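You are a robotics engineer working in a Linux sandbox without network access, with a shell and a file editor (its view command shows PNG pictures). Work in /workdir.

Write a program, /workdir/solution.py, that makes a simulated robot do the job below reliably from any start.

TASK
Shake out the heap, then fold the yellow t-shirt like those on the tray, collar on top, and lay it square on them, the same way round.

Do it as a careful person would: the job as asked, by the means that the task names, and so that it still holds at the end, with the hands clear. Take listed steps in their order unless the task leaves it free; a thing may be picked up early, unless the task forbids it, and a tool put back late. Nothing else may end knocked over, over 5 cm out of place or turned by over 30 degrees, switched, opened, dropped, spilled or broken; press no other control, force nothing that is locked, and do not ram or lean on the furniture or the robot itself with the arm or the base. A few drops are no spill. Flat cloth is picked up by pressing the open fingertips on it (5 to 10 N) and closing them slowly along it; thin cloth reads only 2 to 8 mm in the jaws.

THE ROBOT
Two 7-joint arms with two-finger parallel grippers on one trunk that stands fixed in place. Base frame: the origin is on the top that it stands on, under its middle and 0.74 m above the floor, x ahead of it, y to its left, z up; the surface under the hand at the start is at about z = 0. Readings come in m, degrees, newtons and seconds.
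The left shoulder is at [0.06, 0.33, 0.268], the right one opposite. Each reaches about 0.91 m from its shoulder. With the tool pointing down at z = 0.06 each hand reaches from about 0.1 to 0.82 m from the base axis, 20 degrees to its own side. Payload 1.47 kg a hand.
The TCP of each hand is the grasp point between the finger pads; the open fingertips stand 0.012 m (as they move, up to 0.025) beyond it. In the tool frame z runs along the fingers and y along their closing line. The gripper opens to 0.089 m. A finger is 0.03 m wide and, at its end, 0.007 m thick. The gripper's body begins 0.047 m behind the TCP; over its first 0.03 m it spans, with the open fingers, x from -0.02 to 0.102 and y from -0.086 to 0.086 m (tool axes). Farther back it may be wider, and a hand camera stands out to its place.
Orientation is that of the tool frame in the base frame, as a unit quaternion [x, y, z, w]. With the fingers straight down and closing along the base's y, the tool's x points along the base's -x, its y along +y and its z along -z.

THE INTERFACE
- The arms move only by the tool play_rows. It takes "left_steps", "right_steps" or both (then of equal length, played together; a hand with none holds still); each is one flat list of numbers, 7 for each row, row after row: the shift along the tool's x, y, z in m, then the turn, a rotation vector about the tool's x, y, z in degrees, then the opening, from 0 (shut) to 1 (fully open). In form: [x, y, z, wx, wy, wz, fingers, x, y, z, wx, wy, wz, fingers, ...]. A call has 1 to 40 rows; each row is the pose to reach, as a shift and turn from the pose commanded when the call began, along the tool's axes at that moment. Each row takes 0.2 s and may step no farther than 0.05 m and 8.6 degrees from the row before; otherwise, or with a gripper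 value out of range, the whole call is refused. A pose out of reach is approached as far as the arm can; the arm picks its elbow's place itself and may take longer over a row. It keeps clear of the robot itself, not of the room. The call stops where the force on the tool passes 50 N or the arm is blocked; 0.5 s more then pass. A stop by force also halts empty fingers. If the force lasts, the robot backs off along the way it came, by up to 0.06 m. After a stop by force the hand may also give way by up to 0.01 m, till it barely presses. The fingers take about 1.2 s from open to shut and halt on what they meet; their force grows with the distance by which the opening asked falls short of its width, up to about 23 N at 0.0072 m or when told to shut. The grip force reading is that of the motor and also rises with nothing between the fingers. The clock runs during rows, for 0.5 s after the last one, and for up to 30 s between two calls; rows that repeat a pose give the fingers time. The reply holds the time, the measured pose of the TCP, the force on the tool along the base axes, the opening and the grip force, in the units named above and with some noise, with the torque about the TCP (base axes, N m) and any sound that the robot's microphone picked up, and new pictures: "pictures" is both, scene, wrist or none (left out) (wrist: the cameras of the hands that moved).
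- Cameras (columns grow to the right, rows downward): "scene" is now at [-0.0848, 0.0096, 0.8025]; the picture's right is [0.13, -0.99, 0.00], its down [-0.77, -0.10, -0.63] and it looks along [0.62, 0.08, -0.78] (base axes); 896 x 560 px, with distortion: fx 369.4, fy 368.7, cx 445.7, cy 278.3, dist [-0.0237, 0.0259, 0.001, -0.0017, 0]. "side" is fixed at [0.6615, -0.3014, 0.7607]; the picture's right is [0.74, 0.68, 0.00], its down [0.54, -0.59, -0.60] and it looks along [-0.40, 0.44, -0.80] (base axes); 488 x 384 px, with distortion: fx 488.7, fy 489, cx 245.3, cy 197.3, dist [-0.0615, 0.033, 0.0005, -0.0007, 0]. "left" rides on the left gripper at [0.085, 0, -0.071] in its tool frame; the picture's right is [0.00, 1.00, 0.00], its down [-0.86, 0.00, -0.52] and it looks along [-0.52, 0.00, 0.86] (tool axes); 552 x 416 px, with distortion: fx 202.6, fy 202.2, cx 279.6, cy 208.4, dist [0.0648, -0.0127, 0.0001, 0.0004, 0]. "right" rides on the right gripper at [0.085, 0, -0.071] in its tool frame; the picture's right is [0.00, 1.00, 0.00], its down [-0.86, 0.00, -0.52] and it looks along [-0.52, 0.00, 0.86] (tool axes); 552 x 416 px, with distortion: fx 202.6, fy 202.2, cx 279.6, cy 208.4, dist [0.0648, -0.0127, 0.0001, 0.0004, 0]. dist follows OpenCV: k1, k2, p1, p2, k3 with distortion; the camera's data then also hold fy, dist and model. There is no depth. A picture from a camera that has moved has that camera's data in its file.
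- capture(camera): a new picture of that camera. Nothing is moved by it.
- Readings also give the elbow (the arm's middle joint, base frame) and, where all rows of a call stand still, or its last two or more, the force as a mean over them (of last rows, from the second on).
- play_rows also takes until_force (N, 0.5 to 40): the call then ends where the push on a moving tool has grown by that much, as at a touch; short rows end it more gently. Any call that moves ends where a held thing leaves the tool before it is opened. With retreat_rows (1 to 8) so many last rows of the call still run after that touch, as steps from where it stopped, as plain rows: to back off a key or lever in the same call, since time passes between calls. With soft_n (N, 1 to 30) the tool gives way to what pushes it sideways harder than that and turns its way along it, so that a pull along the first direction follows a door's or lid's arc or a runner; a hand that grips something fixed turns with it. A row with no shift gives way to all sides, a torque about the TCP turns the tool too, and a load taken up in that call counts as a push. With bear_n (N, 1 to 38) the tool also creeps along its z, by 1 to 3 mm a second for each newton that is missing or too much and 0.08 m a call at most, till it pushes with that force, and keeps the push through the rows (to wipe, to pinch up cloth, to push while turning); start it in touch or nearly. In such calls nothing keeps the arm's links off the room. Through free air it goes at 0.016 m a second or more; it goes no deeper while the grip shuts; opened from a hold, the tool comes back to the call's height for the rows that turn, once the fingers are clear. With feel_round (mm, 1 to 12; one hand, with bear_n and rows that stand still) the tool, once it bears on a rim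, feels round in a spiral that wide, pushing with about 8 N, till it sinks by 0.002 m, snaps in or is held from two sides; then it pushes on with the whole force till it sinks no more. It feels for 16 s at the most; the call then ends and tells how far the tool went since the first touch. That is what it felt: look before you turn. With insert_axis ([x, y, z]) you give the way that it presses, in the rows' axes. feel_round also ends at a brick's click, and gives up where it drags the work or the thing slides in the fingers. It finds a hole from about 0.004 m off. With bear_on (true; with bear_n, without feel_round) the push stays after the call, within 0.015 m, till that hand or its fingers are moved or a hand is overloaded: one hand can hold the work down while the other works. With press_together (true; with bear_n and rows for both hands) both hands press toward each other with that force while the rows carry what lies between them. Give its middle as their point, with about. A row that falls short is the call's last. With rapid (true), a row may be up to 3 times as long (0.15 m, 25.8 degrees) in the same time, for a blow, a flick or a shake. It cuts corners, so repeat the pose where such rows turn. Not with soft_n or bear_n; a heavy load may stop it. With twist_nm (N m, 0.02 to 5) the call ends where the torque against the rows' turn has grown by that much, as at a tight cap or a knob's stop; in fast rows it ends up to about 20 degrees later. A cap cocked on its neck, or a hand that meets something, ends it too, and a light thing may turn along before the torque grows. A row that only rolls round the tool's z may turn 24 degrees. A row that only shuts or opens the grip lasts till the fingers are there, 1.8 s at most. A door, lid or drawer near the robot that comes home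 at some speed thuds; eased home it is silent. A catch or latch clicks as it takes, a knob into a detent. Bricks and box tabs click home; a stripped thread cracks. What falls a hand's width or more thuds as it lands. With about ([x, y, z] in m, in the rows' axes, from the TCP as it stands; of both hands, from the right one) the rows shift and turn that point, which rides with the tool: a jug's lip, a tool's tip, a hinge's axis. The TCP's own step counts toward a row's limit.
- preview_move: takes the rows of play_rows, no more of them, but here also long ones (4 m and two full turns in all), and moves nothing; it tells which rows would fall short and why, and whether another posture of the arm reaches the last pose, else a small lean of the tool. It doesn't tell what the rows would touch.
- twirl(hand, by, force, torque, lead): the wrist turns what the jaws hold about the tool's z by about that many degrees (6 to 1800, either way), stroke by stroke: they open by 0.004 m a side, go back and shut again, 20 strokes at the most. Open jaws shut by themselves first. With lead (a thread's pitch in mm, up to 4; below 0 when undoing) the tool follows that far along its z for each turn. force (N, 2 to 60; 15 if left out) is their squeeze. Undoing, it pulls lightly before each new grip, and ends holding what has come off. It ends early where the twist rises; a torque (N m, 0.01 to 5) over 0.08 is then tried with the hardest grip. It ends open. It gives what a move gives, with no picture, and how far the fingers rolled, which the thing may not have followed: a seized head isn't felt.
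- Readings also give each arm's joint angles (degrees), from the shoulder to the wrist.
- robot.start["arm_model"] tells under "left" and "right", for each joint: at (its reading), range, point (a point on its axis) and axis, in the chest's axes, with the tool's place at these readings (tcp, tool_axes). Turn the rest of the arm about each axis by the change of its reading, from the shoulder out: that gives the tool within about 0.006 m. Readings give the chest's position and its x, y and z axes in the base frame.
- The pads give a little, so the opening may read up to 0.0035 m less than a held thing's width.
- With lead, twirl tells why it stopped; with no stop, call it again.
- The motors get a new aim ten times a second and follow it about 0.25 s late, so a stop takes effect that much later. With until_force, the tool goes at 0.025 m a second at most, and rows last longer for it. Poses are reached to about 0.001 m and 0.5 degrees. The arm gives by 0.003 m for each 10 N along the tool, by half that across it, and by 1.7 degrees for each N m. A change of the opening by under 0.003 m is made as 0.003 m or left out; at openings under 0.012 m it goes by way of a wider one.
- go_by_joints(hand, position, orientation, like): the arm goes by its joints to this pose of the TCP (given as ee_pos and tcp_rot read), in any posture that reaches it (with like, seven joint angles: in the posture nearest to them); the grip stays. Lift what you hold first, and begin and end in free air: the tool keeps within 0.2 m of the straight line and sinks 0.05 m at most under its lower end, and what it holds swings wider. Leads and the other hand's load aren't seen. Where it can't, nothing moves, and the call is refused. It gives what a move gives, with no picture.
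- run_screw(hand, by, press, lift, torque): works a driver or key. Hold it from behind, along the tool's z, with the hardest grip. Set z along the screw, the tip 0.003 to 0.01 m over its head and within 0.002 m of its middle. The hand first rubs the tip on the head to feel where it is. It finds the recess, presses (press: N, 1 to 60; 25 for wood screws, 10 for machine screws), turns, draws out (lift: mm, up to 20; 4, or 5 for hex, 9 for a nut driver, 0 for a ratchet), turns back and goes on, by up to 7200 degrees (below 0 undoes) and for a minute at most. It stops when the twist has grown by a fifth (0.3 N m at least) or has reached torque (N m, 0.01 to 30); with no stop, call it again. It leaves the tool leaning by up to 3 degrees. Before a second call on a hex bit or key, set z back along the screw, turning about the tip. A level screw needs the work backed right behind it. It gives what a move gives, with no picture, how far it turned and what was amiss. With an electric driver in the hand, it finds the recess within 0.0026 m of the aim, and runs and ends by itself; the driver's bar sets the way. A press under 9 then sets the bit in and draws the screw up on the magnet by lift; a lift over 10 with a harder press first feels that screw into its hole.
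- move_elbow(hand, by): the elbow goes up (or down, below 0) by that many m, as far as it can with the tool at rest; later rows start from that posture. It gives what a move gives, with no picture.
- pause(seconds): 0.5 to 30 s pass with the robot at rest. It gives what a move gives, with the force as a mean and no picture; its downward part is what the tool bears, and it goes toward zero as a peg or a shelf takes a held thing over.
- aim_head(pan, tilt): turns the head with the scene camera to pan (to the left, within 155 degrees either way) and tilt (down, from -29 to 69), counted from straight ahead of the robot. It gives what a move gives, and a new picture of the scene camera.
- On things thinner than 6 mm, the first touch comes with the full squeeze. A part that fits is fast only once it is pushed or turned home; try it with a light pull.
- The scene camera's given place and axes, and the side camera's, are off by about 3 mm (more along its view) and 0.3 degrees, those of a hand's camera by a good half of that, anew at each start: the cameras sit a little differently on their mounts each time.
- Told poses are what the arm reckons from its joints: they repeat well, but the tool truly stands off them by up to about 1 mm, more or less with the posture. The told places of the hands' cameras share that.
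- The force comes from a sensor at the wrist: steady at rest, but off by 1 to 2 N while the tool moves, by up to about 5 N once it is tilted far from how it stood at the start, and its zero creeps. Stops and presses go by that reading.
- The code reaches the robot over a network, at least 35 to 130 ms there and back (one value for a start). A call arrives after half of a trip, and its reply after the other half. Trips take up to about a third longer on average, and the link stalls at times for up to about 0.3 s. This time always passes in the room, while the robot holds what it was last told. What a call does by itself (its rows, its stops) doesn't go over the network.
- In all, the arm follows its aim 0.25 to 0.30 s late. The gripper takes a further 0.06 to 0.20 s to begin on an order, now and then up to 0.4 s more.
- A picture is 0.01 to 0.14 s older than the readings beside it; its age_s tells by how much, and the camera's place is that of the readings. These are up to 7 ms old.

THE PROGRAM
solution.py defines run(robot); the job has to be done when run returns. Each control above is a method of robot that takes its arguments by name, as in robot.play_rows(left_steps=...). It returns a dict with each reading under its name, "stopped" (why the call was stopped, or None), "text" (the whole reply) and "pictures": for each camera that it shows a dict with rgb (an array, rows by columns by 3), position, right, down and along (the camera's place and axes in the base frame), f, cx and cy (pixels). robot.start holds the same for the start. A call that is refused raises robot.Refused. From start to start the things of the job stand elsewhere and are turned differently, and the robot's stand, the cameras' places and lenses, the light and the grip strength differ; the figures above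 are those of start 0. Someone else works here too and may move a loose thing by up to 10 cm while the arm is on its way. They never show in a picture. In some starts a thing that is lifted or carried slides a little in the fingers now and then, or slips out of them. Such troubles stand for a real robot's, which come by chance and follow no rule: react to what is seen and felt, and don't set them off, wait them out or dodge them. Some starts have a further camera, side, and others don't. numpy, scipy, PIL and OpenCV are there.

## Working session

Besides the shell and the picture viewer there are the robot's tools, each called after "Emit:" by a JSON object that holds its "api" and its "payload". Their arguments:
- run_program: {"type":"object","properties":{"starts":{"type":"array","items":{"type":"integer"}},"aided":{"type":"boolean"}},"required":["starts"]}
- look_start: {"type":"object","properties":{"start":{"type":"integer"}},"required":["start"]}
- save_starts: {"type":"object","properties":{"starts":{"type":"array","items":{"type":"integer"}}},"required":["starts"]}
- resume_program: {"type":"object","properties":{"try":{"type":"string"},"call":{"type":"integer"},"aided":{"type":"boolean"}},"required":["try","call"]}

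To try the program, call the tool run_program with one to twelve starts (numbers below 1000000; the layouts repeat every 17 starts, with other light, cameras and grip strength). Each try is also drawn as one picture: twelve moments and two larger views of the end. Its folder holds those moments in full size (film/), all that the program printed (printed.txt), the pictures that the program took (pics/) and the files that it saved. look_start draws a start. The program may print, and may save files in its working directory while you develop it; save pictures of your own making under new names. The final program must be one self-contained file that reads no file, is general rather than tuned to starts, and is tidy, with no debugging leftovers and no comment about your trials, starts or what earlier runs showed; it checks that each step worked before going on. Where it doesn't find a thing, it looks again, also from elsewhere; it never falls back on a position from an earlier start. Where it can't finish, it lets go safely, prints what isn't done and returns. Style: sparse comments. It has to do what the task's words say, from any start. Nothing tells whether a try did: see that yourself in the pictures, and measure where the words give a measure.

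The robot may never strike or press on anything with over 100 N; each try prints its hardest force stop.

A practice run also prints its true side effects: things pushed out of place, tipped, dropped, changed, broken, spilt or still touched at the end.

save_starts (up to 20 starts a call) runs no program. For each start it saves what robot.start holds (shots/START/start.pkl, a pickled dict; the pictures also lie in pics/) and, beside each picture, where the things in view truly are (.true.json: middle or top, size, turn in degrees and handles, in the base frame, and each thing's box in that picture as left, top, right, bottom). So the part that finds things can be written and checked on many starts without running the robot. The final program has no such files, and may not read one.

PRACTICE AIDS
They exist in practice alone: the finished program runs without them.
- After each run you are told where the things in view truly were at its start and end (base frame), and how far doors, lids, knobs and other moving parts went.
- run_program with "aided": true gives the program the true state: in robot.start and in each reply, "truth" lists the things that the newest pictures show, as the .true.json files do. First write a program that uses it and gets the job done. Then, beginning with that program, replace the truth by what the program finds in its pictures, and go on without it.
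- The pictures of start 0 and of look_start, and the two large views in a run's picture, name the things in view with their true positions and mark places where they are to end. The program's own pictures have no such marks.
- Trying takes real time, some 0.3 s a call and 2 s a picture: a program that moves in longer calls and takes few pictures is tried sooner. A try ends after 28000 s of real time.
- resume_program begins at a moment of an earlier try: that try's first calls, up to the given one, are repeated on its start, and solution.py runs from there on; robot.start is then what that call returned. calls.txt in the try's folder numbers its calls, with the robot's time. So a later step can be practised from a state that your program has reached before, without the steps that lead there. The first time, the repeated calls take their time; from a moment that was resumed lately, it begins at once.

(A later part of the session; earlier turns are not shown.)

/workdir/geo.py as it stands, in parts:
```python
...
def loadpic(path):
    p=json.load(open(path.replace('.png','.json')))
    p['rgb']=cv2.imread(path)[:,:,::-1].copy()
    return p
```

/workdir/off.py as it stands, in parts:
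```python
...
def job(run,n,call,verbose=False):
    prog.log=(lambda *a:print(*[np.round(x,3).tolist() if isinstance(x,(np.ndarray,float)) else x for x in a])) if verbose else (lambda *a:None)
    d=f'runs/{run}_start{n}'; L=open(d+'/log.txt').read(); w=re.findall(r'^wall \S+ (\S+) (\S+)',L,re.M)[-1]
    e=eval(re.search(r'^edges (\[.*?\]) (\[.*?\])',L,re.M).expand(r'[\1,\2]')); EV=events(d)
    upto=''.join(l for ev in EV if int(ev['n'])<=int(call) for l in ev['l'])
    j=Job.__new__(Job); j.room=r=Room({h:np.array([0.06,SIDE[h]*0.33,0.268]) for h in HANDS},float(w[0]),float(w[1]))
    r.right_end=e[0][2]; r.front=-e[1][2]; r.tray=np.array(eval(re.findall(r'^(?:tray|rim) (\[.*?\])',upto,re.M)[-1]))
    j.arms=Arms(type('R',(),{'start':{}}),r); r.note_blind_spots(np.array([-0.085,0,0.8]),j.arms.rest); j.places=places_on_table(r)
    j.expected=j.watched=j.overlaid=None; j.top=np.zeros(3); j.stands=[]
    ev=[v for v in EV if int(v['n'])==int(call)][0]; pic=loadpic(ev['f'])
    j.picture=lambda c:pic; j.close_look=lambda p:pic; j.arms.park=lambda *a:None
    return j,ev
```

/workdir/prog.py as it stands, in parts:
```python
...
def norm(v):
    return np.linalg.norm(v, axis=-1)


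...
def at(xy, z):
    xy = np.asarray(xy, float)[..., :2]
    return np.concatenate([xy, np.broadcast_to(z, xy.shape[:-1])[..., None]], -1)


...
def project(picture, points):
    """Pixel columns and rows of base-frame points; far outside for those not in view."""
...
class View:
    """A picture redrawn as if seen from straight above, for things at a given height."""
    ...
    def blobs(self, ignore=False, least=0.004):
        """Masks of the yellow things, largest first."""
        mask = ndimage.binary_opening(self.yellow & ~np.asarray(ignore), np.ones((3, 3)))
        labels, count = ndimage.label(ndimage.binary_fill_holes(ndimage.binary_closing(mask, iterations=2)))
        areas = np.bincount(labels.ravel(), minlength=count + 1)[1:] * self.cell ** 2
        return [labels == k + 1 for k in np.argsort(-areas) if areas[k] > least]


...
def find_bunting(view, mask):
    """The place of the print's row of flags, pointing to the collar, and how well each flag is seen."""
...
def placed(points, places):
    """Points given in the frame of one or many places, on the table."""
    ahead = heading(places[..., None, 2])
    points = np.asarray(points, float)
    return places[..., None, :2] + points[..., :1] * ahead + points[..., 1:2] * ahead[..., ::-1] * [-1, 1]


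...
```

Emit:
{"api": "run_program", "payload": {"starts": [1000,1001,1002,1003,1004,1005,1006,1007,1008,1009,1010,1011]}}

```text
start 1000: the program ran to its end; ended at 1142 s after 466 calls; force stops 0; side effects: none; picture: runs/037_start1000/film.png
truly, at the start (base frame, m): yellow t-shirt middle [0.548, 0.015, 0.038], its own corners (two of the hem, then the upper outer ends) [[0.621, 0.058, 0.002], [0.561, -0.009, 0.002], [0.473, 0.085, 0.001], [0.639, -0.008, 0.001]], the middle of its top edge [0.44, 0.009, 0.001], 17% lying open; tea towel middle [0.695, -0.011, 0.635], its own corners [[0.85, -0.156, 0.483], [0.561, 0.144, 0.475], [0.543, 0.128, 0.481], [0.822, -0.162, 0.47]], 6% lying open
truly, at the end (base frame, m): yellow t-shirt middle [0.431, -0.554, 0.063], its own corners (two of the hem, then the upper outer ends) [[0.467, -0.478, 0.057], [0.47, -0.49, 0.051], [0.423, -0.536, 0.05], [0.468, -0.536, 0.07]], the middle of its top edge [0.501, -0.437, 0.051], 30% lying open; folded yellow t-shirt middle [0.434, -0.54, 0.039], turned -28.0 degrees; folded yellow t-shirt middle [0.431, -0.524, 0.018], turned -31.0 degrees; cream parts tray middle [0.433, -0.533, 0.006], turned -29.0 degrees
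Trying again: the hands cannot reach the shirt as it lies

start 1001: the program ran to its end; ended at 967 s after 367 calls; force stops 0; side effects: none; picture: runs/037_start1001/film.png
truly, at the start (base frame, m): yellow t-shirt middle [0.544, -0.004, 0.038], its own corners (two of the hem, then the upper outer ends) [[0.605, 0.056, 0.002], [0.563, -0.023, 0.002], [0.455, 0.045, 0.001], [0.639, -0.003, 0.001]], the middle of its top edge [0.442, -0.037, 0.001], 17% lying open; folded yellow t-shirt middle [0.41, -0.473, 0.039], turned -22.0 degrees; folded yellow t-shirt middle [0.409, -0.461, 0.018], turned -25.0 degrees; cream parts tray middle [0.41, -0.467, 0.006], turned -23.0 degrees
truly, at the end (base frame, m): yellow t-shirt middle [0.409, -0.475, 0.061], its own corners (two of the hem, then the upper outer ends) [[0.438, -0.375, 0.059], [0.473, -0.405, 0.051], [0.402, -0.446, 0.067], [0.416, -0.46, 0.05]], the middle of its top edge [0.452, -0.348, 0.052], 29% lying open; folded yellow t-shirt middle [0.413, -0.468, 0.039], turned -20.0 degrees; folded yellow t-shirt middle [0.413, -0.457, 0.018], turned -23.0 degrees; cream parts tray middle [0.414, -0.461, 0.006], turned -22.0 degrees
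Trying again: the shirt does not lie square on the pile

start 1002: the program ran to its end; ended at 2450 s after 756 calls; force stops 0; side effects: none; picture: runs/037_start1002/film.png
truly, at the start (base frame, m): yellow t-shirt middle [0.338, -0.163, 0.038], its own corners (two of the hem, then the upper outer ends) [[0.421, -0.175, 0.002], [0.329, -0.189, 0.002], [0.338, -0.061, 0.001], [0.383, -0.246, 0.001]], the middle of its top edge [0.26, -0.089, 0.001], 17% lying open; tea towel middle [0.484, -0.399, 0.635], its own corners [[0.49, -0.611, 0.483], [0.499, -0.195, 0.475], [0.474, -0.193, 0.481], [0.467, -0.595, 0.47]], 6% lying open
truly, at the end (base frame, m): yellow t-shirt middle [0.318, 0.055, 0.005], its own corners (two of the hem, then the upper outer ends) [[0.442, -0.206, 0.014], [0.153, -0.187, 0.01], [0.117, 0.162, 0.001], [0.349, 0.165, 0.014]], the middle of its top edge [0.342, 0.274, 0.002], 81% lying open; tea towel middle [0.484, -0.399, 0.635], its own corners [[0.49, -0.611, 0.483], [0.499, -0.195, 0.475], [0.474, -0.193, 0.481], [0.467, -0.595, 0.47]], 6% lying open
Trying again: the hands cannot reach the shirt as it lies
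Trying again: the shirt could not be shaken out flat
Trying again: the folded shirt does not show its print
Trying again: the shirt could not be shaken out flat
Not done: the shirt is still not folded after a long time

start 1003: the program ran to its end; ended at 397 s after 153 calls; force stops 0; side effects: none; picture: runs/037_start1003/film.png
truly, at the start (base frame, m): yellow t-shirt middle [0.56, 0.013, 0.038], its own corners (two of the hem, then the upper outer ends) [[0.63, 0.061, 0.002], [0.575, -0.01, 0.002], [0.48, 0.076, 0.001], [0.653, -0.003, 0.001]], the middle of its top edge [0.454, -0.002, 0.001], 17% lying open
truly, at the end (base frame, m): yellow t-shirt middle [0.484, -0.514, 0.061], its own corners (two of the hem, then the upper outer ends) [[0.544, -0.424, 0.051], [0.586, -0.455, 0.051], [0.475, -0.469, 0.06], [0.499, -0.51, 0.058]], the middle of its top edge [0.575, -0.431, 0.055], 28% lying open; folded yellow t-shirt middle [0.49, -0.517, 0.039], turned -43.0 degrees; folded yellow t-shirt middle [0.492, -0.506, 0.018], turned -45.0 degrees; cream parts tray middle [0.491, -0.511, 0.006], turned -44.0 degrees

start 1004: the program ran to its end; ended at 398 s after 154 calls; force stops 0; side effects: none; picture: runs/037_start1004/film.png
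truly, at the start (base frame, m): yellow t-shirt middle [0.571, -0.274, 0.038], its own corners (two of the hem, then the upper outer ends) [[0.651, -0.303, 0.002], [0.561, -0.299, 0.002], [0.576, -0.172, 0.001], [0.611, -0.359, 0.001]], the middle of its top edge [0.497, -0.195, 0.001], 17% lying open; folded yellow t-shirt middle [0.136, -0.548, 0.039], turned -87.0 degrees; folded yellow t-shirt middle [0.147, -0.541, 0.018], turned -89.0 degrees; tea towel middle [0.684, -0.399, 0.635], its own corners [[0.69, -0.611, 0.483], [0.699, -0.195, 0.475], [0.674, -0.193, 0.481], [0.667, -0.595, 0.47]], 6% lying open; cream parts tray middle [0.142, -0.545, 0.006], turned -88.0 degrees
truly, at the end (base frame, m): yellow t-shirt middle [0.126, -0.542, 0.063], its own corners (two of the hem, then the upper outer ends) [[0.247, -0.505, 0.051], [0.216, -0.556, 0.051], [0.157, -0.531, 0.071], [0.128, -0.53, 0.05]], the middle of its top edge [0.247, -0.527, 0.053], 27% lying open; folded yellow t-shirt middle [0.133, -0.55, 0.039], turned -87.0 degrees; folded yellow t-shirt middle [0.144, -0.544, 0.018], turned -89.0 degrees; cream parts tray middle [0.139, -0.547, 0.006], turned -88.0 degrees

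start 1005: the program ran to its end; ended at 912 s after 351 calls; force stops 0; side effects: none; picture: runs/037_start1005/film.png
truly, at the start (base frame, m): yellow t-shirt middle [0.532, -0.021, 0.038], its own corners (two of the hem, then the upper outer ends) [[0.581, 0.048, 0.002], [0.554, -0.038, 0.002], [0.436, 0.011, 0.001], [0.625, -0.005, 0.001]], the middle of its top edge [0.437, -0.071, 0.001], 17% lying open; tea towel middle [0.695, -0.011, 0.635], its own corners [[0.85, -0.156, 0.483], [0.561, 0.144, 0.475], [0.543, 0.128, 0.481], [0.822, -0.162, 0.47]], 6% lying open
truly, at the end (base frame, m): yellow t-shirt middle [0.356, -0.436, 0.063], its own corners (two of the hem, then the upper outer ends) [[0.429, -0.341, 0.051], [0.464, -0.402, 0.051], [0.392, -0.448, 0.05], [0.364, -0.441, 0.067]], the middle of its top edge [0.456, -0.379, 0.055], 27% lying open; folded yellow t-shirt middle [0.372, -0.44, 0.039], turned -55.0 degrees; folded yellow t-shirt middle [0.366, -0.42, 0.018], turned -59.0 degrees; cream parts tray middle [0.359, -0.419, 0.006], turned -57.0 degrees
Trying again: the shirt does not lie square on the pile

start 1006: the program ran to its end; ended at 456 s after 180 calls; force stops 0; side effects: none; picture: runs/037_start1006/film.png
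truly, at the start (base frame, m): yellow t-shirt middle [0.492, 0.102, 0.038], its own corners (two of the hem, then the upper outer ends) [[0.555, 0.162, 0.002], [0.508, 0.08, 0.002], [0.407, 0.158, 0.001], [0.586, 0.093, 0.001]], the middle of its top edge [0.387, 0.078, 0.001], 17% lying open; folded yellow t-shirt middle [0.378, -0.43, 0.039], turned -51.0 degrees; folded yellow t-shirt middle [0.386, -0.426, 0.018], turned -54.0 degrees; cream parts tray middle [0.381, -0.425, 0.006], turned -52.0 degrees
truly, at the end (base frame, m): yellow t-shirt middle [0.381, -0.426, 0.063], its own corners (two of the hem, then the upper outer ends) [[0.46, -0.365, 0.051], [0.482, -0.381, 0.051], [0.381, -0.386, 0.066], [0.369, -0.447, 0.051]], the middle of its top edge [0.475, -0.345, 0.053], 26% lying open; folded yellow t-shirt middle [0.387, -0.43, 0.039], turned -49.0 degrees; folded yellow t-shirt middle [0.394, -0.424, 0.018], turned -52.0 degrees; cream parts tray middle [0.386, -0.421, 0.006], turned -52.0 degrees

start 1007: the program ran to its end; ended at 537 s after 185 calls; force stops 0; side effects: none; picture: runs/037_start1007/film.png
truly, at the start (base frame, m): yellow t-shirt middle [0.481, -0.291, 0.038], its own corners (two of the hem, then the upper outer ends) [[0.563, -0.313, 0.002], [0.473, -0.317, 0.002], [0.479, -0.19, 0.001], [0.528, -0.373, 0.001]], the middle of its top edge [0.402, -0.219, 0.001], 17% lying open; tea towel middle [0.584, -0.399, 0.635], its own corners [[0.59, -0.611, 0.483], [0.599, -0.195, 0.475], [0.574, -0.193, 0.481], [0.567, -0.595, 0.47]], 6% lying open
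truly, at the end (base frame, m): yellow t-shirt middle [-0.008, -0.548, 0.065], its own corners (two of the hem, then the upper outer ends) [[0.087, -0.56, 0.054], [0.115, -0.576, 0.051], [-0.004, -0.542, 0.073], [-0.035, -0.522, 0.05]], the middle of its top edge [0.107, -0.522, 0.055], 26% lying open; folded yellow t-shirt middle [0.001, -0.554, 0.039], turned -86.0 degrees; folded yellow t-shirt middle [0.013, -0.547, 0.018], turned -88.0 degrees; cream parts tray middle [0.006, -0.551, 0.006], turned -87.0 degrees
Trying again: the left hand did not get where it should

start 1008: the program ran to its end; ended at 536 s after 176 calls; force stops 0; side effects: none; picture: runs/037_start1008/film.png
truly, at the start (base frame, m): yellow t-shirt middle [0.36, -0.205, 0.038], its own corners (two of the hem, then the upper outer ends) [[0.444, -0.213, 0.002], [0.356, -0.232, 0.002], [0.34, -0.105, 0.001], [0.419, -0.278, 0.001]], the middle of its top edge [0.269, -0.146, 0.001], 17% lying open; tea towel middle [0.534, -0.349, 0.635], its own corners [[0.54, -0.561, 0.483], [0.549, -0.145, 0.475], [0.524, -0.143, 0.481], [0.517, -0.545, 0.47]], 6% lying open; folded yellow t-shirt middle [0.097, -0.607, 0.039], turned -112.0 degrees; folded yellow t-shirt middle [0.107, -0.603, 0.018], turned -115.0 degrees
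truly, at the end (base frame, m): yellow t-shirt middle [0.096, -0.611, 0.062], its own corners (two of the hem, then the upper outer ends) [[0.173, -0.622, 0.054], [0.173, -0.67, 0.051], [0.126, -0.62, 0.05], [0.125, -0.666, 0.061]], the middle of its top edge [0.218, -0.661, 0.041], 30% lying open; folded yellow t-shirt middle [0.103, -0.606, 0.039], turned -111.0 degrees; folded yellow t-shirt middle [0.113, -0.603, 0.018], turned -114.0 degrees; cream parts tray middle [0.109, -0.605, 0.006], turned -112.0 degrees; tea towel middle [0.534, -0.349, 0.635], its own corners [[0.54, -0.561, 0.483], [0.549, -0.145, 0.475], [0.524, -0.143, 0.481], [0.517, -0.545, 0.47]], 6% lying open

start 1009: the program ran to its end; ended at 1508 s after 579 calls; force stops 0; side effects: none; picture: runs/037_start1009/film.png
truly, at the start (base frame, m): yellow t-shirt middle [0.536, -0.026, 0.038], its own corners (two of the hem, then the upper outer ends) [[0.617, 0.007, 0.002], [0.544, -0.052, 0.002], [0.473, 0.054, 0.001], [0.622, -0.064, 0.001]], the middle of its top edge [0.428, -0.015, 0.001], 17% lying open; folded yellow t-shirt middle [0.346, -0.415, 0.039], turned -55.0 degrees; folded yellow t-shirt middle [0.356, -0.411, 0.018], turned -58.0 degrees; cream parts tray middle [0.349, -0.41, 0.006], turned -56.0 degrees
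truly, at the end (base frame, m): yellow t-shirt middle [0.349, 0.086, 0.015], its own corners (two of the hem, then the upper outer ends) [[0.437, 0.042, 0.002], [0.408, -0.008, 0.012], [0.326, 0.094, 0.001], [0.363, 0.063, 0.026]], the middle of its top edge [0.416, -0.016, 0.019], 26% lying open; folded yellow t-shirt middle [0.367, -0.427, 0.039], turned -42.0 degrees; folded yellow t-shirt middle [0.363, -0.414, 0.018], turned -52.0 degrees; cream parts tray middle [0.353, -0.414, 0.006], turned -54.0 degrees
Trying again: the shirt does not lie square on the pile
Trying again: the shirt does not lie square on the pile
Not done: the tray is no longer seen

start 1010: the program ran to its end; ended at 478 s after 184 calls; force stops 0; side effects: none; picture: runs/037_start1010/film.png
truly, at the start (base frame, m): yellow t-shirt middle [0.551, -0.001, 0.038], its own corners (two of the hem, then the upper outer ends) [[0.614, 0.056, 0.002], [0.568, -0.022, 0.002], [0.465, 0.054, 0.001], [0.645, -0.007, 0.001]], the middle of its top edge [0.446, -0.027, 0.001], 17% lying open
truly, at the end (base frame, m): yellow t-shirt middle [0.472, -0.552, 0.062], its own corners (two of the hem, then the upper outer ends) [[0.578, -0.479, 0.054], [0.595, -0.54, 0.051], [0.471, -0.548, 0.071], [0.459, -0.545, 0.051]], the middle of its top edge [0.559, -0.48, 0.061], 28% lying open; folded yellow t-shirt middle [0.478, -0.541, 0.039], turned -62.0 degrees; folded yellow t-shirt middle [0.485, -0.534, 0.018], turned -64.0 degrees; cream parts tray middle [0.48, -0.536, 0.006], turned -63.0 degrees

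start 1011: the program ran to its end; ended at 2533 s after 801 calls; force stops 0; side effects: none; picture: runs/037_start1011/film.png
truly, at the start (base frame, m): yellow t-shirt middle [0.394, -0.218, 0.038], its own corners (two of the hem, then the upper outer ends) [[0.476, -0.241, 0.002], [0.386, -0.244, 0.002], [0.393, -0.116, 0.001], [0.44, -0.301, 0.001]], the middle of its top edge [0.316, -0.144, 0.001], 17% lying open; tea towel middle [0.484, -0.399, 0.635], its own corners [[0.49, -0.611, 0.483], [0.499, -0.195, 0.475], [0.474, -0.193, 0.481], [0.467, -0.595, 0.47]], 6% lying open
truly, at the end (base frame, m): yellow t-shirt middle [-0.056, -0.639, 0.055], its own corners (two of the hem, then the upper outer ends) [[0.049, -0.608, 0.051], [0.02, -0.724, 0.033], [-0.003, -0.749, 0.054], [-0.021, -0.617, 0.051]], the middle of its top edge [0.058, -0.64, 0.058], 31% lying open; tea towel middle [0.484, -0.399, 0.635], its own corners [[0.49, -0.611, 0.483], [0.499, -0.195, 0.475], [0.474, -0.193, 0.481], [0.467, -0.595, 0.47]], 6% lying open
Trying again: the hands cannot reach the shirt as it lies
Trying again: the hands cannot reach the shirt as it lies
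Trying again: the hands cannot reach the shirt as it lies
Trying again: the hands cannot reach the shirt as it lies
Not done: the shirt is still not folded after a long time
```

```bash
cd /workdir && ls runs/037_start1009/pics | wc -l && ls runs/037_start1009/pics | tail -40 | tr '\n' ' ' && head -5 runs/037_start1009/calls.txt | cut -c1-200 && cat view.py | head -50 && sed -n 1,40p geo.py | grep -n "def loadpic" -A8
```

```text
206
511_scene.json 511_scene.png 514_scene.json 514_scene.png 525_scene.json 525_scene.png 528_right.json 528_right.png 532_scene.json 532_scene.png 544_scene.json 544_scene.png 547_scene.json 547_scene.png 560_left.json 560_left.png 563_scene.json 563_scene.png 574_right.json 574_right.png 577_right.json 577_right.png 584_right.json 584_right.png 588_right.json 588_right.png 596_right.json 596_right.png 600_left.json 600_left.png 603_right.json 603_right.png 605_right.json 605_right.png 607_right.json 607_right.png 612_right.json 612_right.png 619_right.json 619_right.png 1 1.6 s play_rows
2 5.3 s go_by_joints
3 7.7 s play_rows
4 12.3 s go_by_joints
5 14.5 s aim_head
"""view.py RUN starts... : one row per start of the looks, with the grips"""
import sys,glob,re,ast,cv2,numpy as np,os
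from geo import *
from prog import folded,along_outline,SHIRT
def events(d):
    pics=sorted(f for f in glob.glob(d+'/pics/*.png') if not os.path.basename(f).startswith('000'))
    calls=[l for l in open(d+'/calls.txt') if 'capture' in l or 'aim_head' in l]
    calls=calls[len(calls)-len(pics):]
    num={f:l.split()[0] for f,l in zip(pics,calls)}
    pics=[f for f,l in zip(pics,calls) if 'capture' in l]
    ev=[];k=0
    for l in open(d+'/log.txt'):
        if l.startswith('  picture'):
            if k<len(pics): ev.append({'f':pics[k],'l':[l],'n':num[pics[k]]})
            k+=1
        elif ev: ev[-1]['l'].append(l)
    return ev
def tile(e,S=300,half=0.36):
    L=e['l']; g=lambda k:[l for l in L if l.startswith(k)]
    c=ast.literal_eval(re.search(r'\[.*?\]',g('cloth')[-1]).group()); res=2*half/S
    o=ortho(loadpic(e['f']),c[0]-half,c[0]+half,c[1]-half,c[1]+half,res,0.005)[:S,:S,::-1].copy()
    px=lambda p:np.c_[(c[1]+half-np.atleast_2d(p)[:,1])/res,(c[0]+half-np.atleast_2d(p)[:,0])/res].round().astype(np.int32)
    t='a'+g('cloth')[-1].split('area ')[1][:4]
    for l in g('fit'):
        m=re.match(r'fit (\[.*?\]) ([\d.]+)',l)
        if m:
            t+=' e'+m.group(2)[:4]
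            if float(m.group(2))<1: cv2.polylines(o,[px(folded(along_outline(SHIRT,200),np.array(eval(m.group(1)))))],1,(255,120,0),1)
    for l in g('carry')[:1]:
        m=re.match(r'carry (\(.*?\)) from (\[\[.*?\]\]) to (\[.*?\]) travel (\S+)',l); p=np.array(eval(m.group(2))); pl=eval(m.group(3)); t+=' L'+m.group(4)[1:]
        for h,q in zip(eval(m.group(1)),p): cv2.circle(o,px(q)[0],4,(255,0,0) if h=='left' else (0,0,255),-1)
        a=np.array(pl[:2]); cv2.arrowedLine(o,px(a-0.08*np.array([np.cos(np.radians(pl[2])),np.sin(np.radians(pl[2]))]))[0],px(a)[0],(0,130,0),1,tipLength=0.3)
    cv2.putText(o,e['n']+' '+t,(2,14),0,0.48,(0,0,0),3,cv2.LINE_AA); cv2.putText(o,e['n']+' '+t,(2,14),0,0.48,(255,255,255),1,cv2.LINE_AA)
    return o
if __name__=='__main__':
    rows=[]; N=int(os.environ.get('N',9)); A=int(os.environ.get('A',0)); S=min(300,1800//N)
    for n in sys.argv[2:]:
        ev=events(f'runs/{sys.argv[1]}_start{n}'); T=[]
        for i,e in enumerate(ev):
            if any(l.startswith('cloth') for l in e['l']):
                o=tile(e,S); rest=[l for x in ev[i:] for l in x['l']]; nxt=[j for j,l in enumerate(rest) if l.startswith('cloth')]+[len(rest)]*2
                sb=[l for l in rest[:nxt[1]] if l.startswith('setback')]
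                cv2.putText(o,str(n)+' '+(sb[0][8:45].strip() if sb else ''),(2,S-5),0,0.42,(0,0,255),1,cv2.LINE_AA); T.append(o)
        T=T[A:] if A>=0 else T[-N:]
        while T:
            r=T[:N]; T=T[N:] if os.environ.get('W') else []
            rows.append(np.hstack(r+[np.zeros((S,S,3),np.uint8)]*(N-len(r))))
    cv2.imwrite('pics/t.png',np.vstack(rows))
26:def loadpic(path):
27-    p=json.load(open(path.replace('.png','.json')))
28-    p['rgb']=cv2.imread(path)[:,:,::-1].copy()
29-    return p
```

View /workdir/runs/037_start1009/film.png

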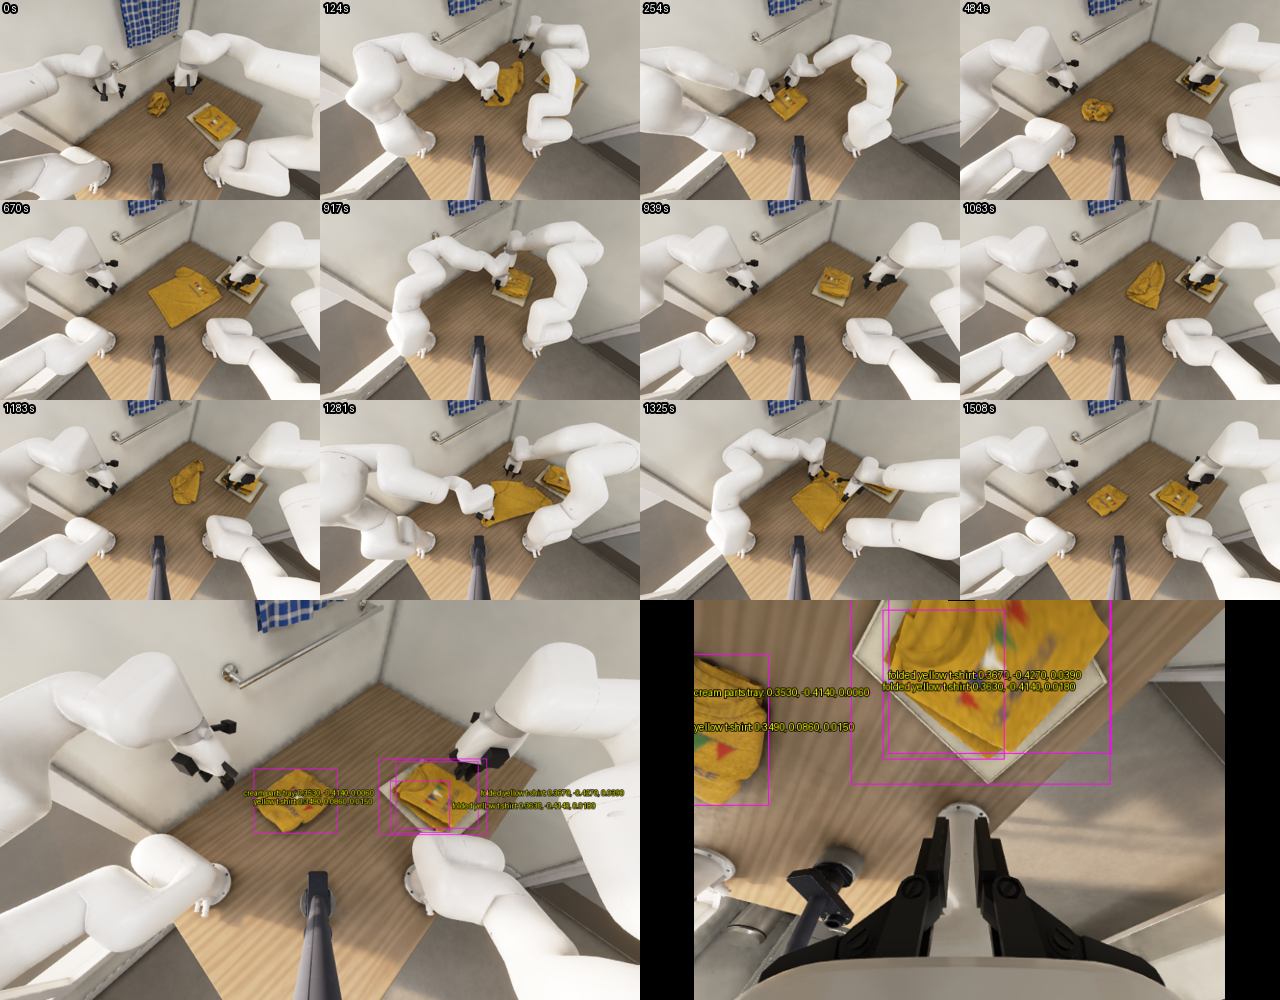

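```bash
cd /workdir && cat > un.py <<'E'
"""helpers for runs without a log"""
import glob,os,re,cv2,numpy as np
from geo import loadpic
from prog import *
def pics(run,n):
    d=f'runs/{run}_start{n}'
    P=sorted((f for f in glob.glob(d+'/pics/*.png') if not os.path.basename(f).startswith('000')),key=lambda f:int(os.path.basename(f).split('_')[0]))
    C=[l.split() for l in open(d+'/calls.txt') if 'capture' in l or 'aim_head' in l]
    C=C[len(C)-len(P):]
    return [(f,int(c[0]),float(c[1])) for f,c in zip(P,C)]
def load(f):
    p=loadpic(f); return {k:np.array(v) if isinstance(v,list) else v for k,v in p.items()}
def label(o,t,y=16):
    cv2.putText(o,t,(4,y),0,0.48,(0,0,0),3,cv2.LINE_AA); cv2.putText(o,t,(4,y),0,0.48,(255,255,255),1,cv2.LINE_AA)
def redraw(p,pl,h,S,cell):
    g=(S/2-np.moveaxis(np.indices((S,S)),0,-1))*cell
    return cv2.remap(p['rgb'],project(p,at(placed(g.reshape(-1,2),pl).reshape(S,S,2),h)),None,cv2.INTER_CUBIC)[...,::-1].copy()
def sheet(T,C):
    T=T+[T[0]*0]*(-len(T)%C); cv2.imwrite('pics/t.png',np.vstack([np.hstack(T[i:i+C]) for i in range(0,len(T),C)]))
E
cat > hands.py <<'E'
import sys; from un import *
T=[]
for n in sys.argv[2:]:
    for f,c,t in pics(sys.argv[1],n):
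        if 'scene' in f: continue
        p=load(f)
        if p['position'][2]<0.3: continue
        o=cv2.resize(p['rgb'][:300,76:476,::-1],None,fx=0.6,fy=0.6,interpolation=cv2.INTER_AREA); label(o,f'{n} c{c} {t:.0f}s '+os.path.basename(f)[:5]); T.append(o)
sheet(T,8)
E
python3 hands.py 037 1009 1001 1005 1000
```

```text
(no output)
```

View /workdir/pics/t.png

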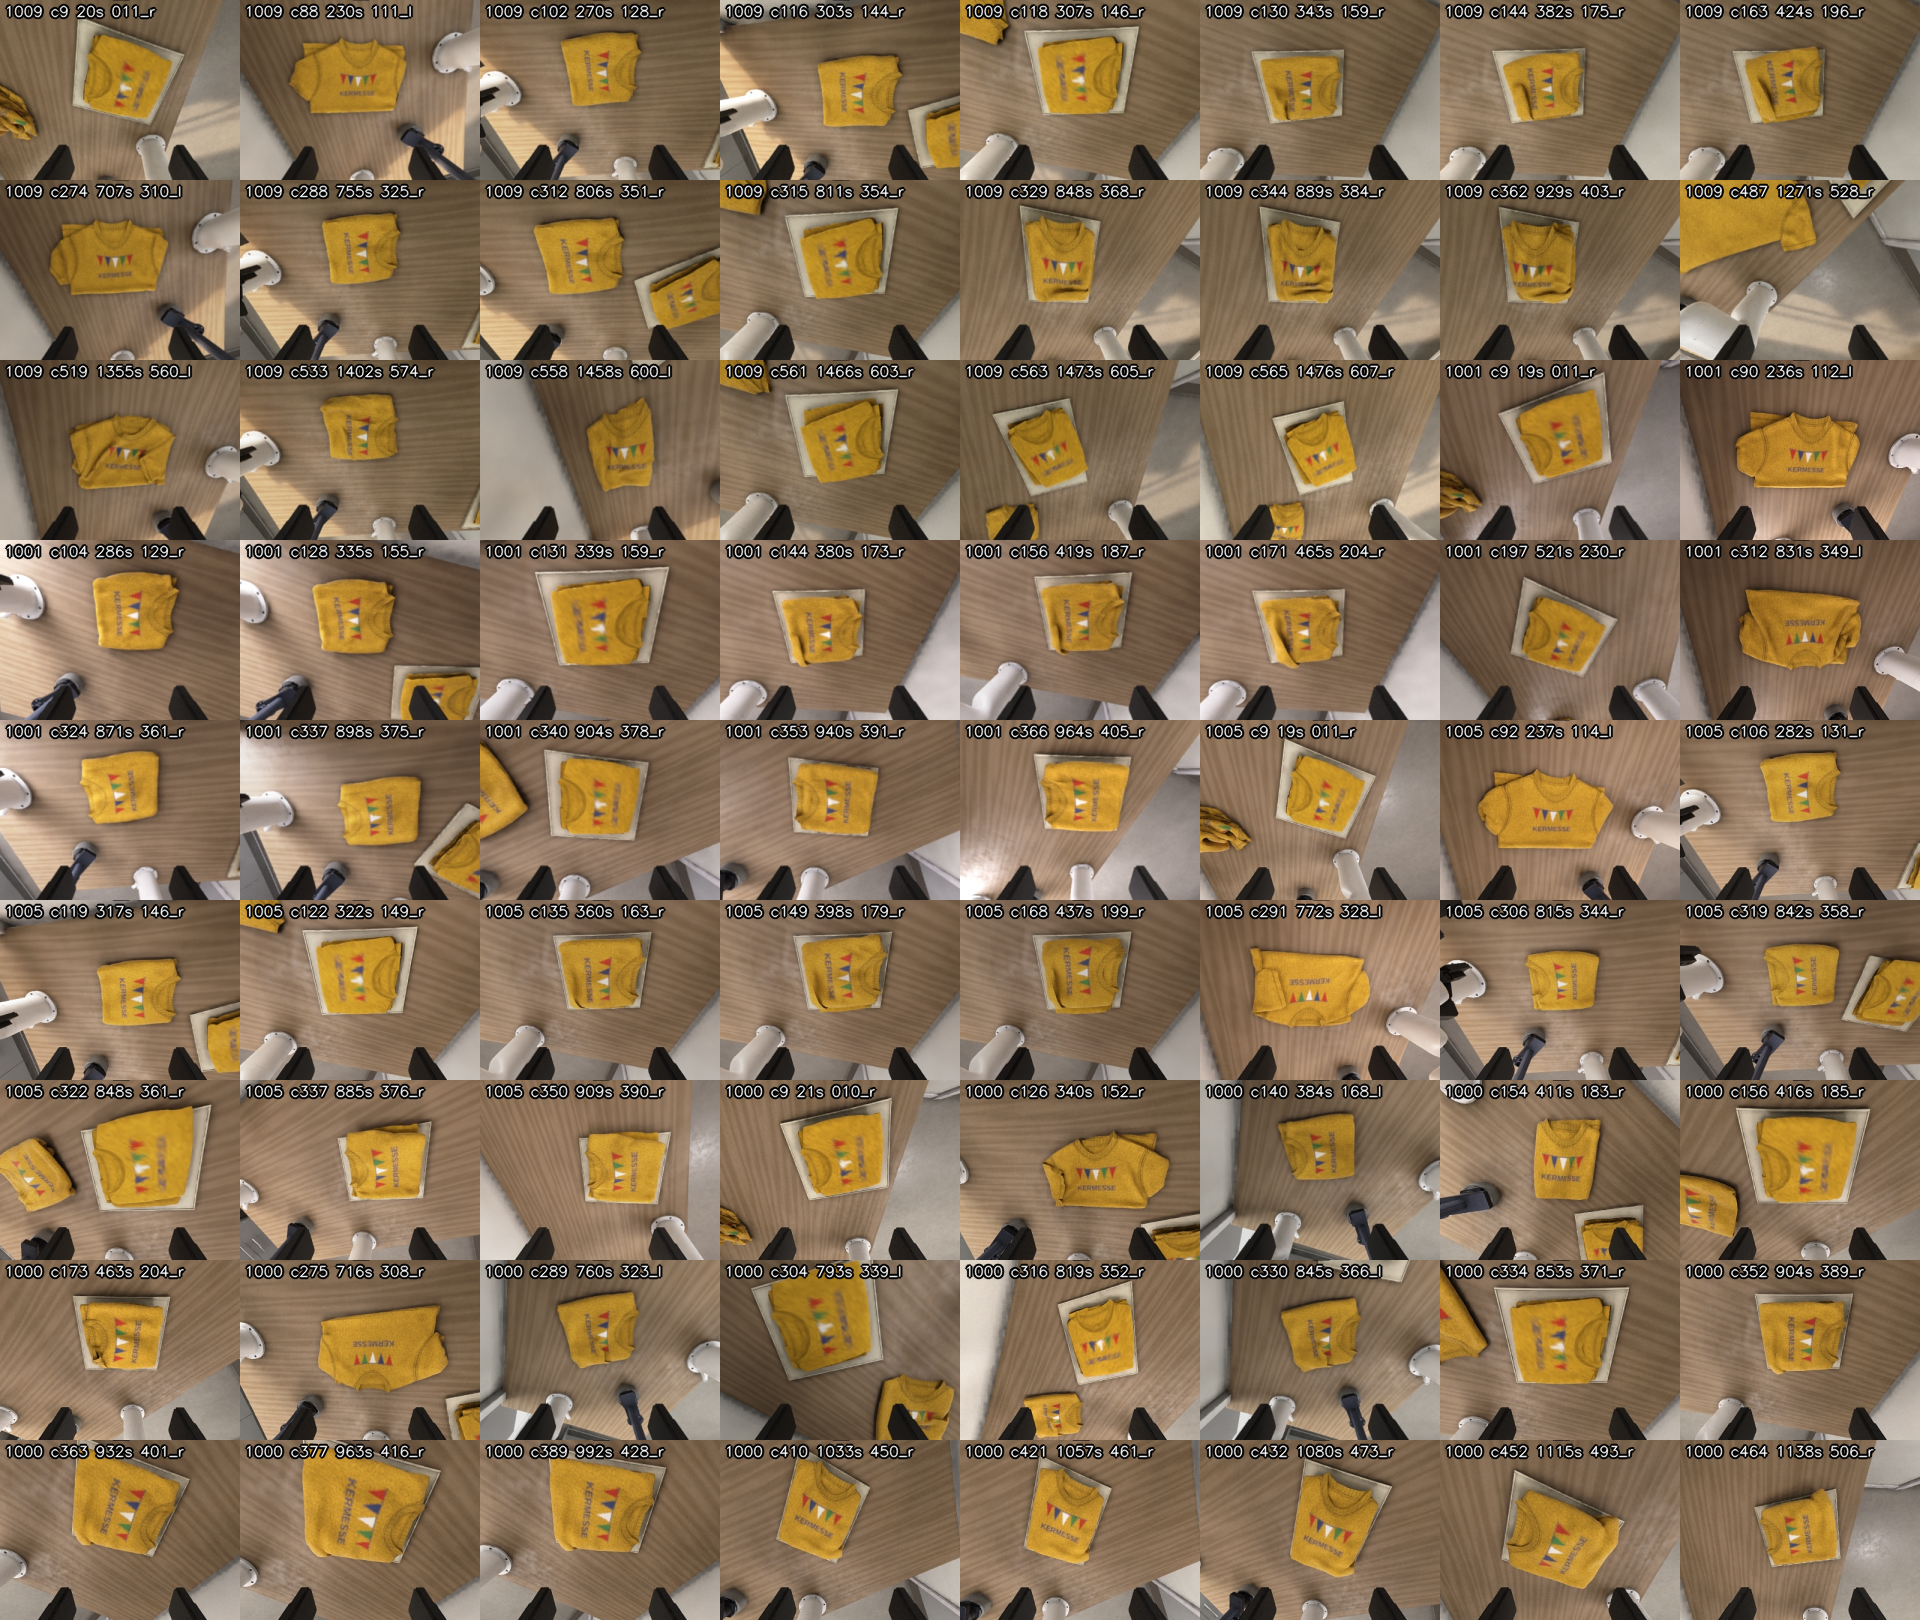

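```bash
cd /workdir && cat > zoom.py <<'E'
import sys; from un import *
import prog
def find(p,h):
    best=None
    eye=p['position']; c=eye+p['along']*(h-eye[2])/p['along'][2]
    v=View(p,(c[:2]+eye[:2])/2,0.4,h)
    for m in v.blobs(least=0.015):
        b,fl=find_bunting(v,m)
        s=fl.mean()-norm(b[:2]-eye[:2])
        if best is None or s>best[0]: best=(s,b,fl)
    return best[1]
if __name__=='__main__':
    T=[]
    for a in sys.argv[2:]:
        n,cs=a.split(':')
        L=pics(sys.argv[1],n)
        for c in cs.split(','):
            h=0.02 if c[0]=='t' else 0.075; c=c.lstrip('t')
            f=[x for x in L if 'scene' not in x[0]][-1][0] if c=='L' else [x[0] for x in L if x[1]==int(c)][0]
            p=load(f); b=find(p,h); o=redraw(p,np.r_[placed([[-0.018,0]],b)[0],b[2]],h,320,0.001); label(o,f'{n} c{c} yaw{b[2]:.0f} {b[0]:.2f},{b[1]:.2f}'); T.append(o)
    sheet(T,int(os.environ.get('C',6)))
E
python3 zoom.py 037 1009:t116,130,144,t312,329,344 1001:t128,144,156,t337,353,366 1005:t119,135,149,t319,337,350 1000:t154,173,t330,352,464 1003:L 1004:L 1006:L 1007:L 1008:L 1010:L
```

```text
(no output)
```

View /workdir/pics/t.png

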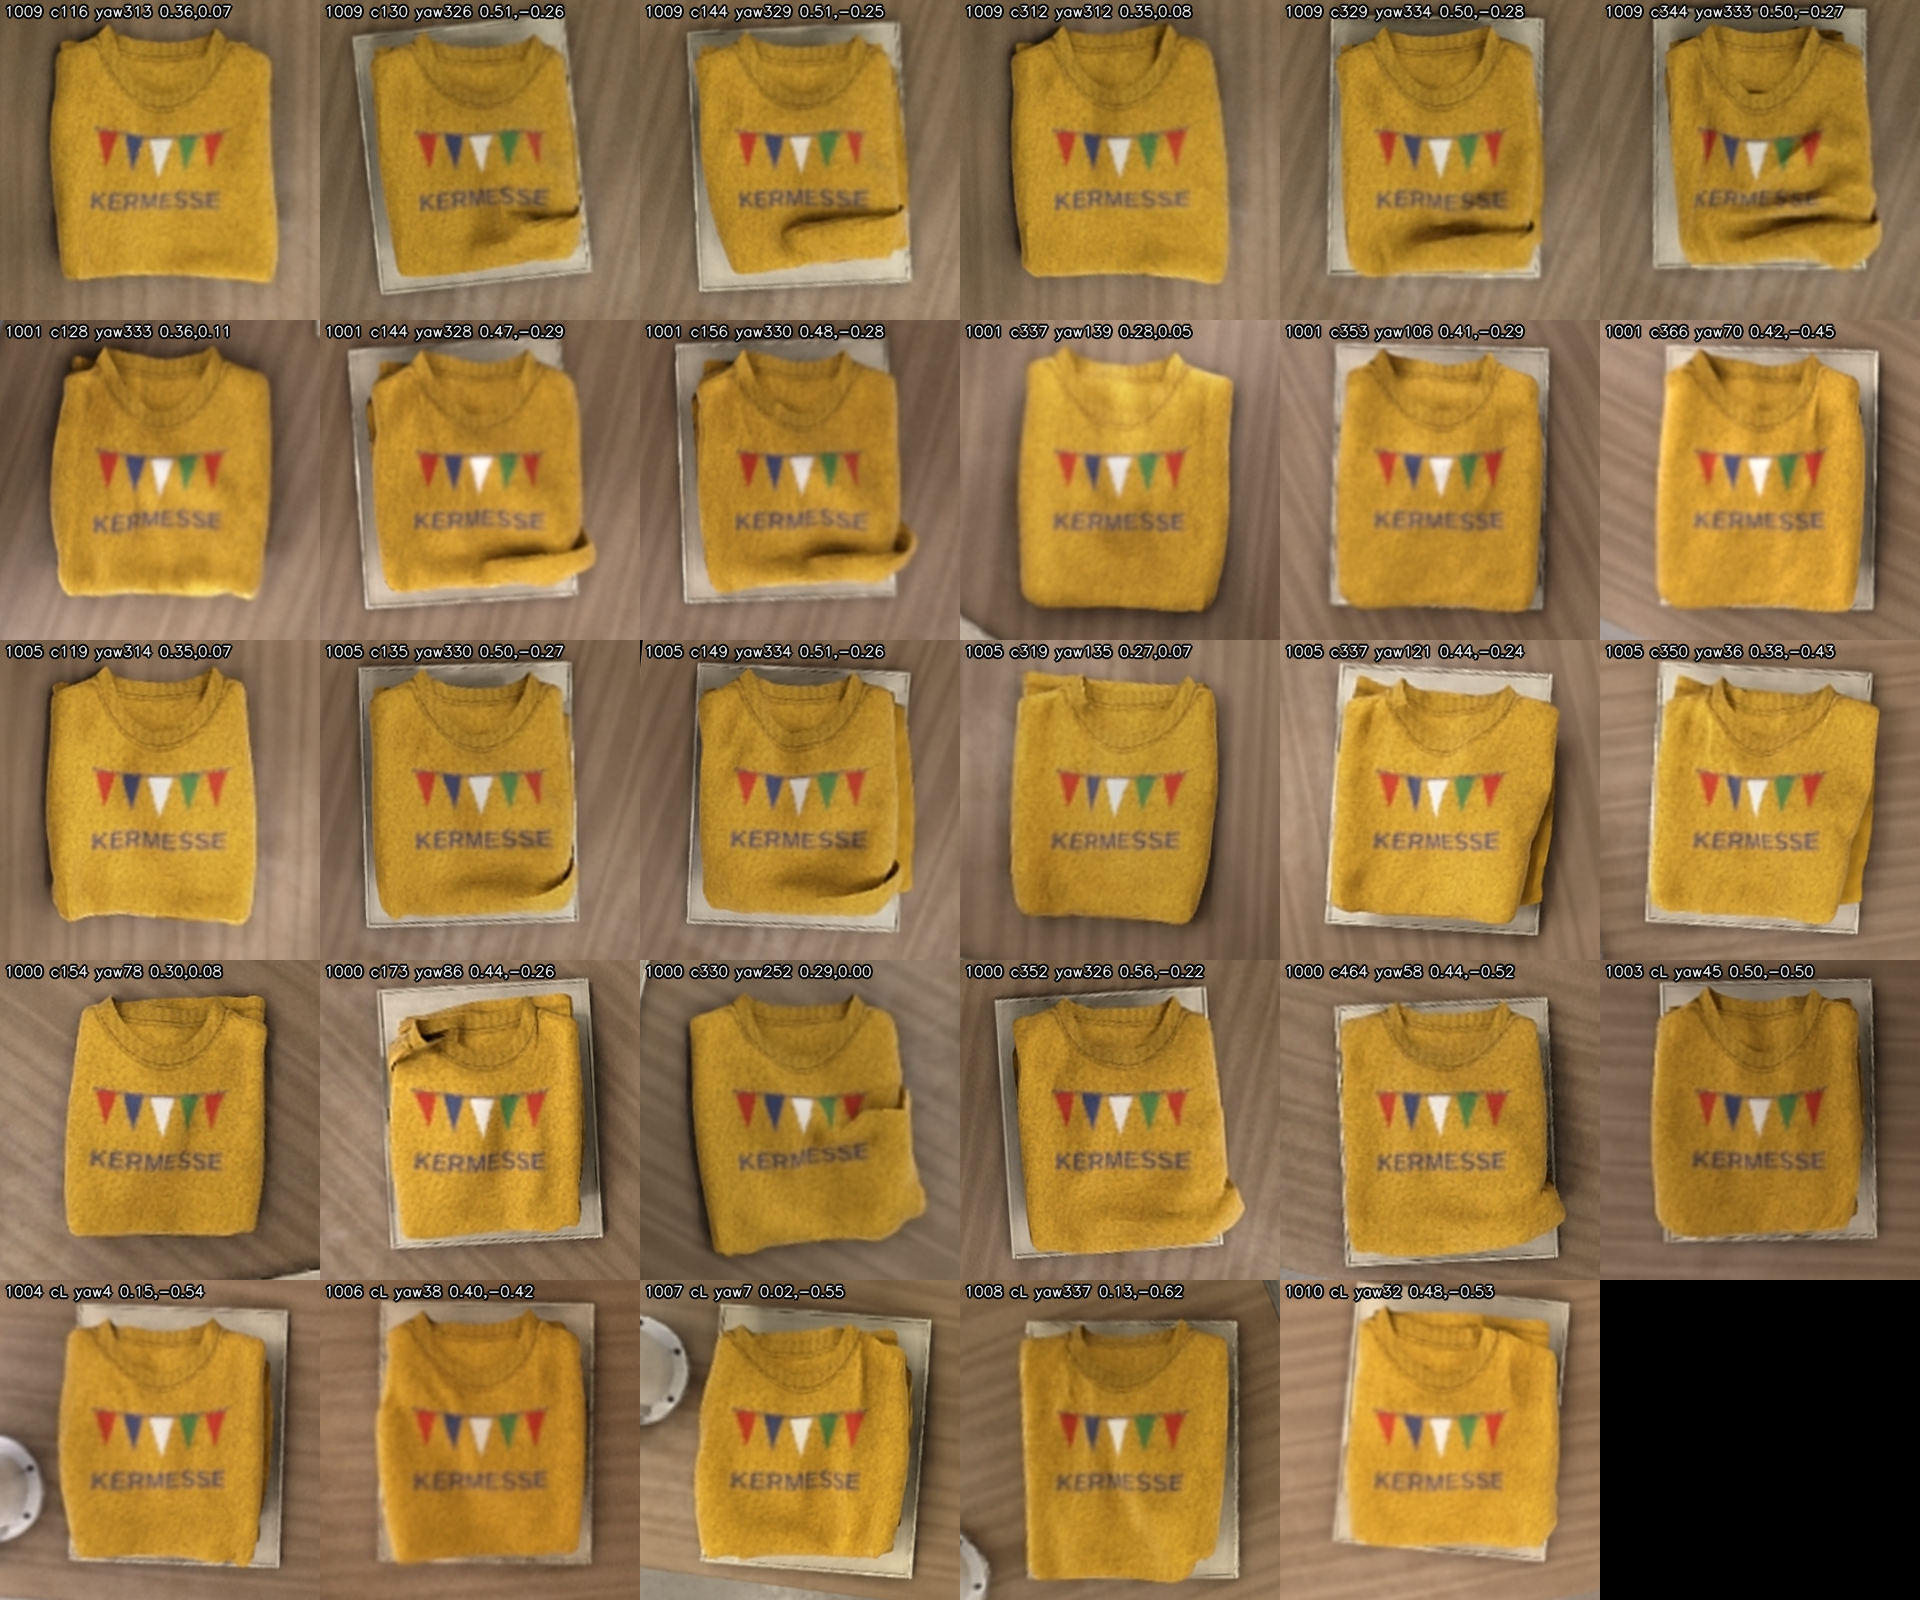

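```bash
cd /workdir && cat > looks.py <<'E'
import sys; from un import *
T=[]
for n in sys.argv[2:]:
    L=pics(sys.argv[1],n); last=-99; k=0
    for i,(f,c,t) in enumerate(L):
        if 'scene' not in f or c<9: continue
        if i and 'scene' in L[i-1][0] and c-L[i-1][1]<=9 and k: k=0; continue
        k=1
        o=redraw(load(f),np.array([0.3,-0.1,0]),0.005,190,0.005)[25:165]; label(o,f'{n} c{c} {t:.0f}s'); T.append(o)
    T+=[T[0]*0]*(-len(T)%10)
sheet(T,10)
E
python3 looks.py 037 1002 1011
```

```text
(no output)
```

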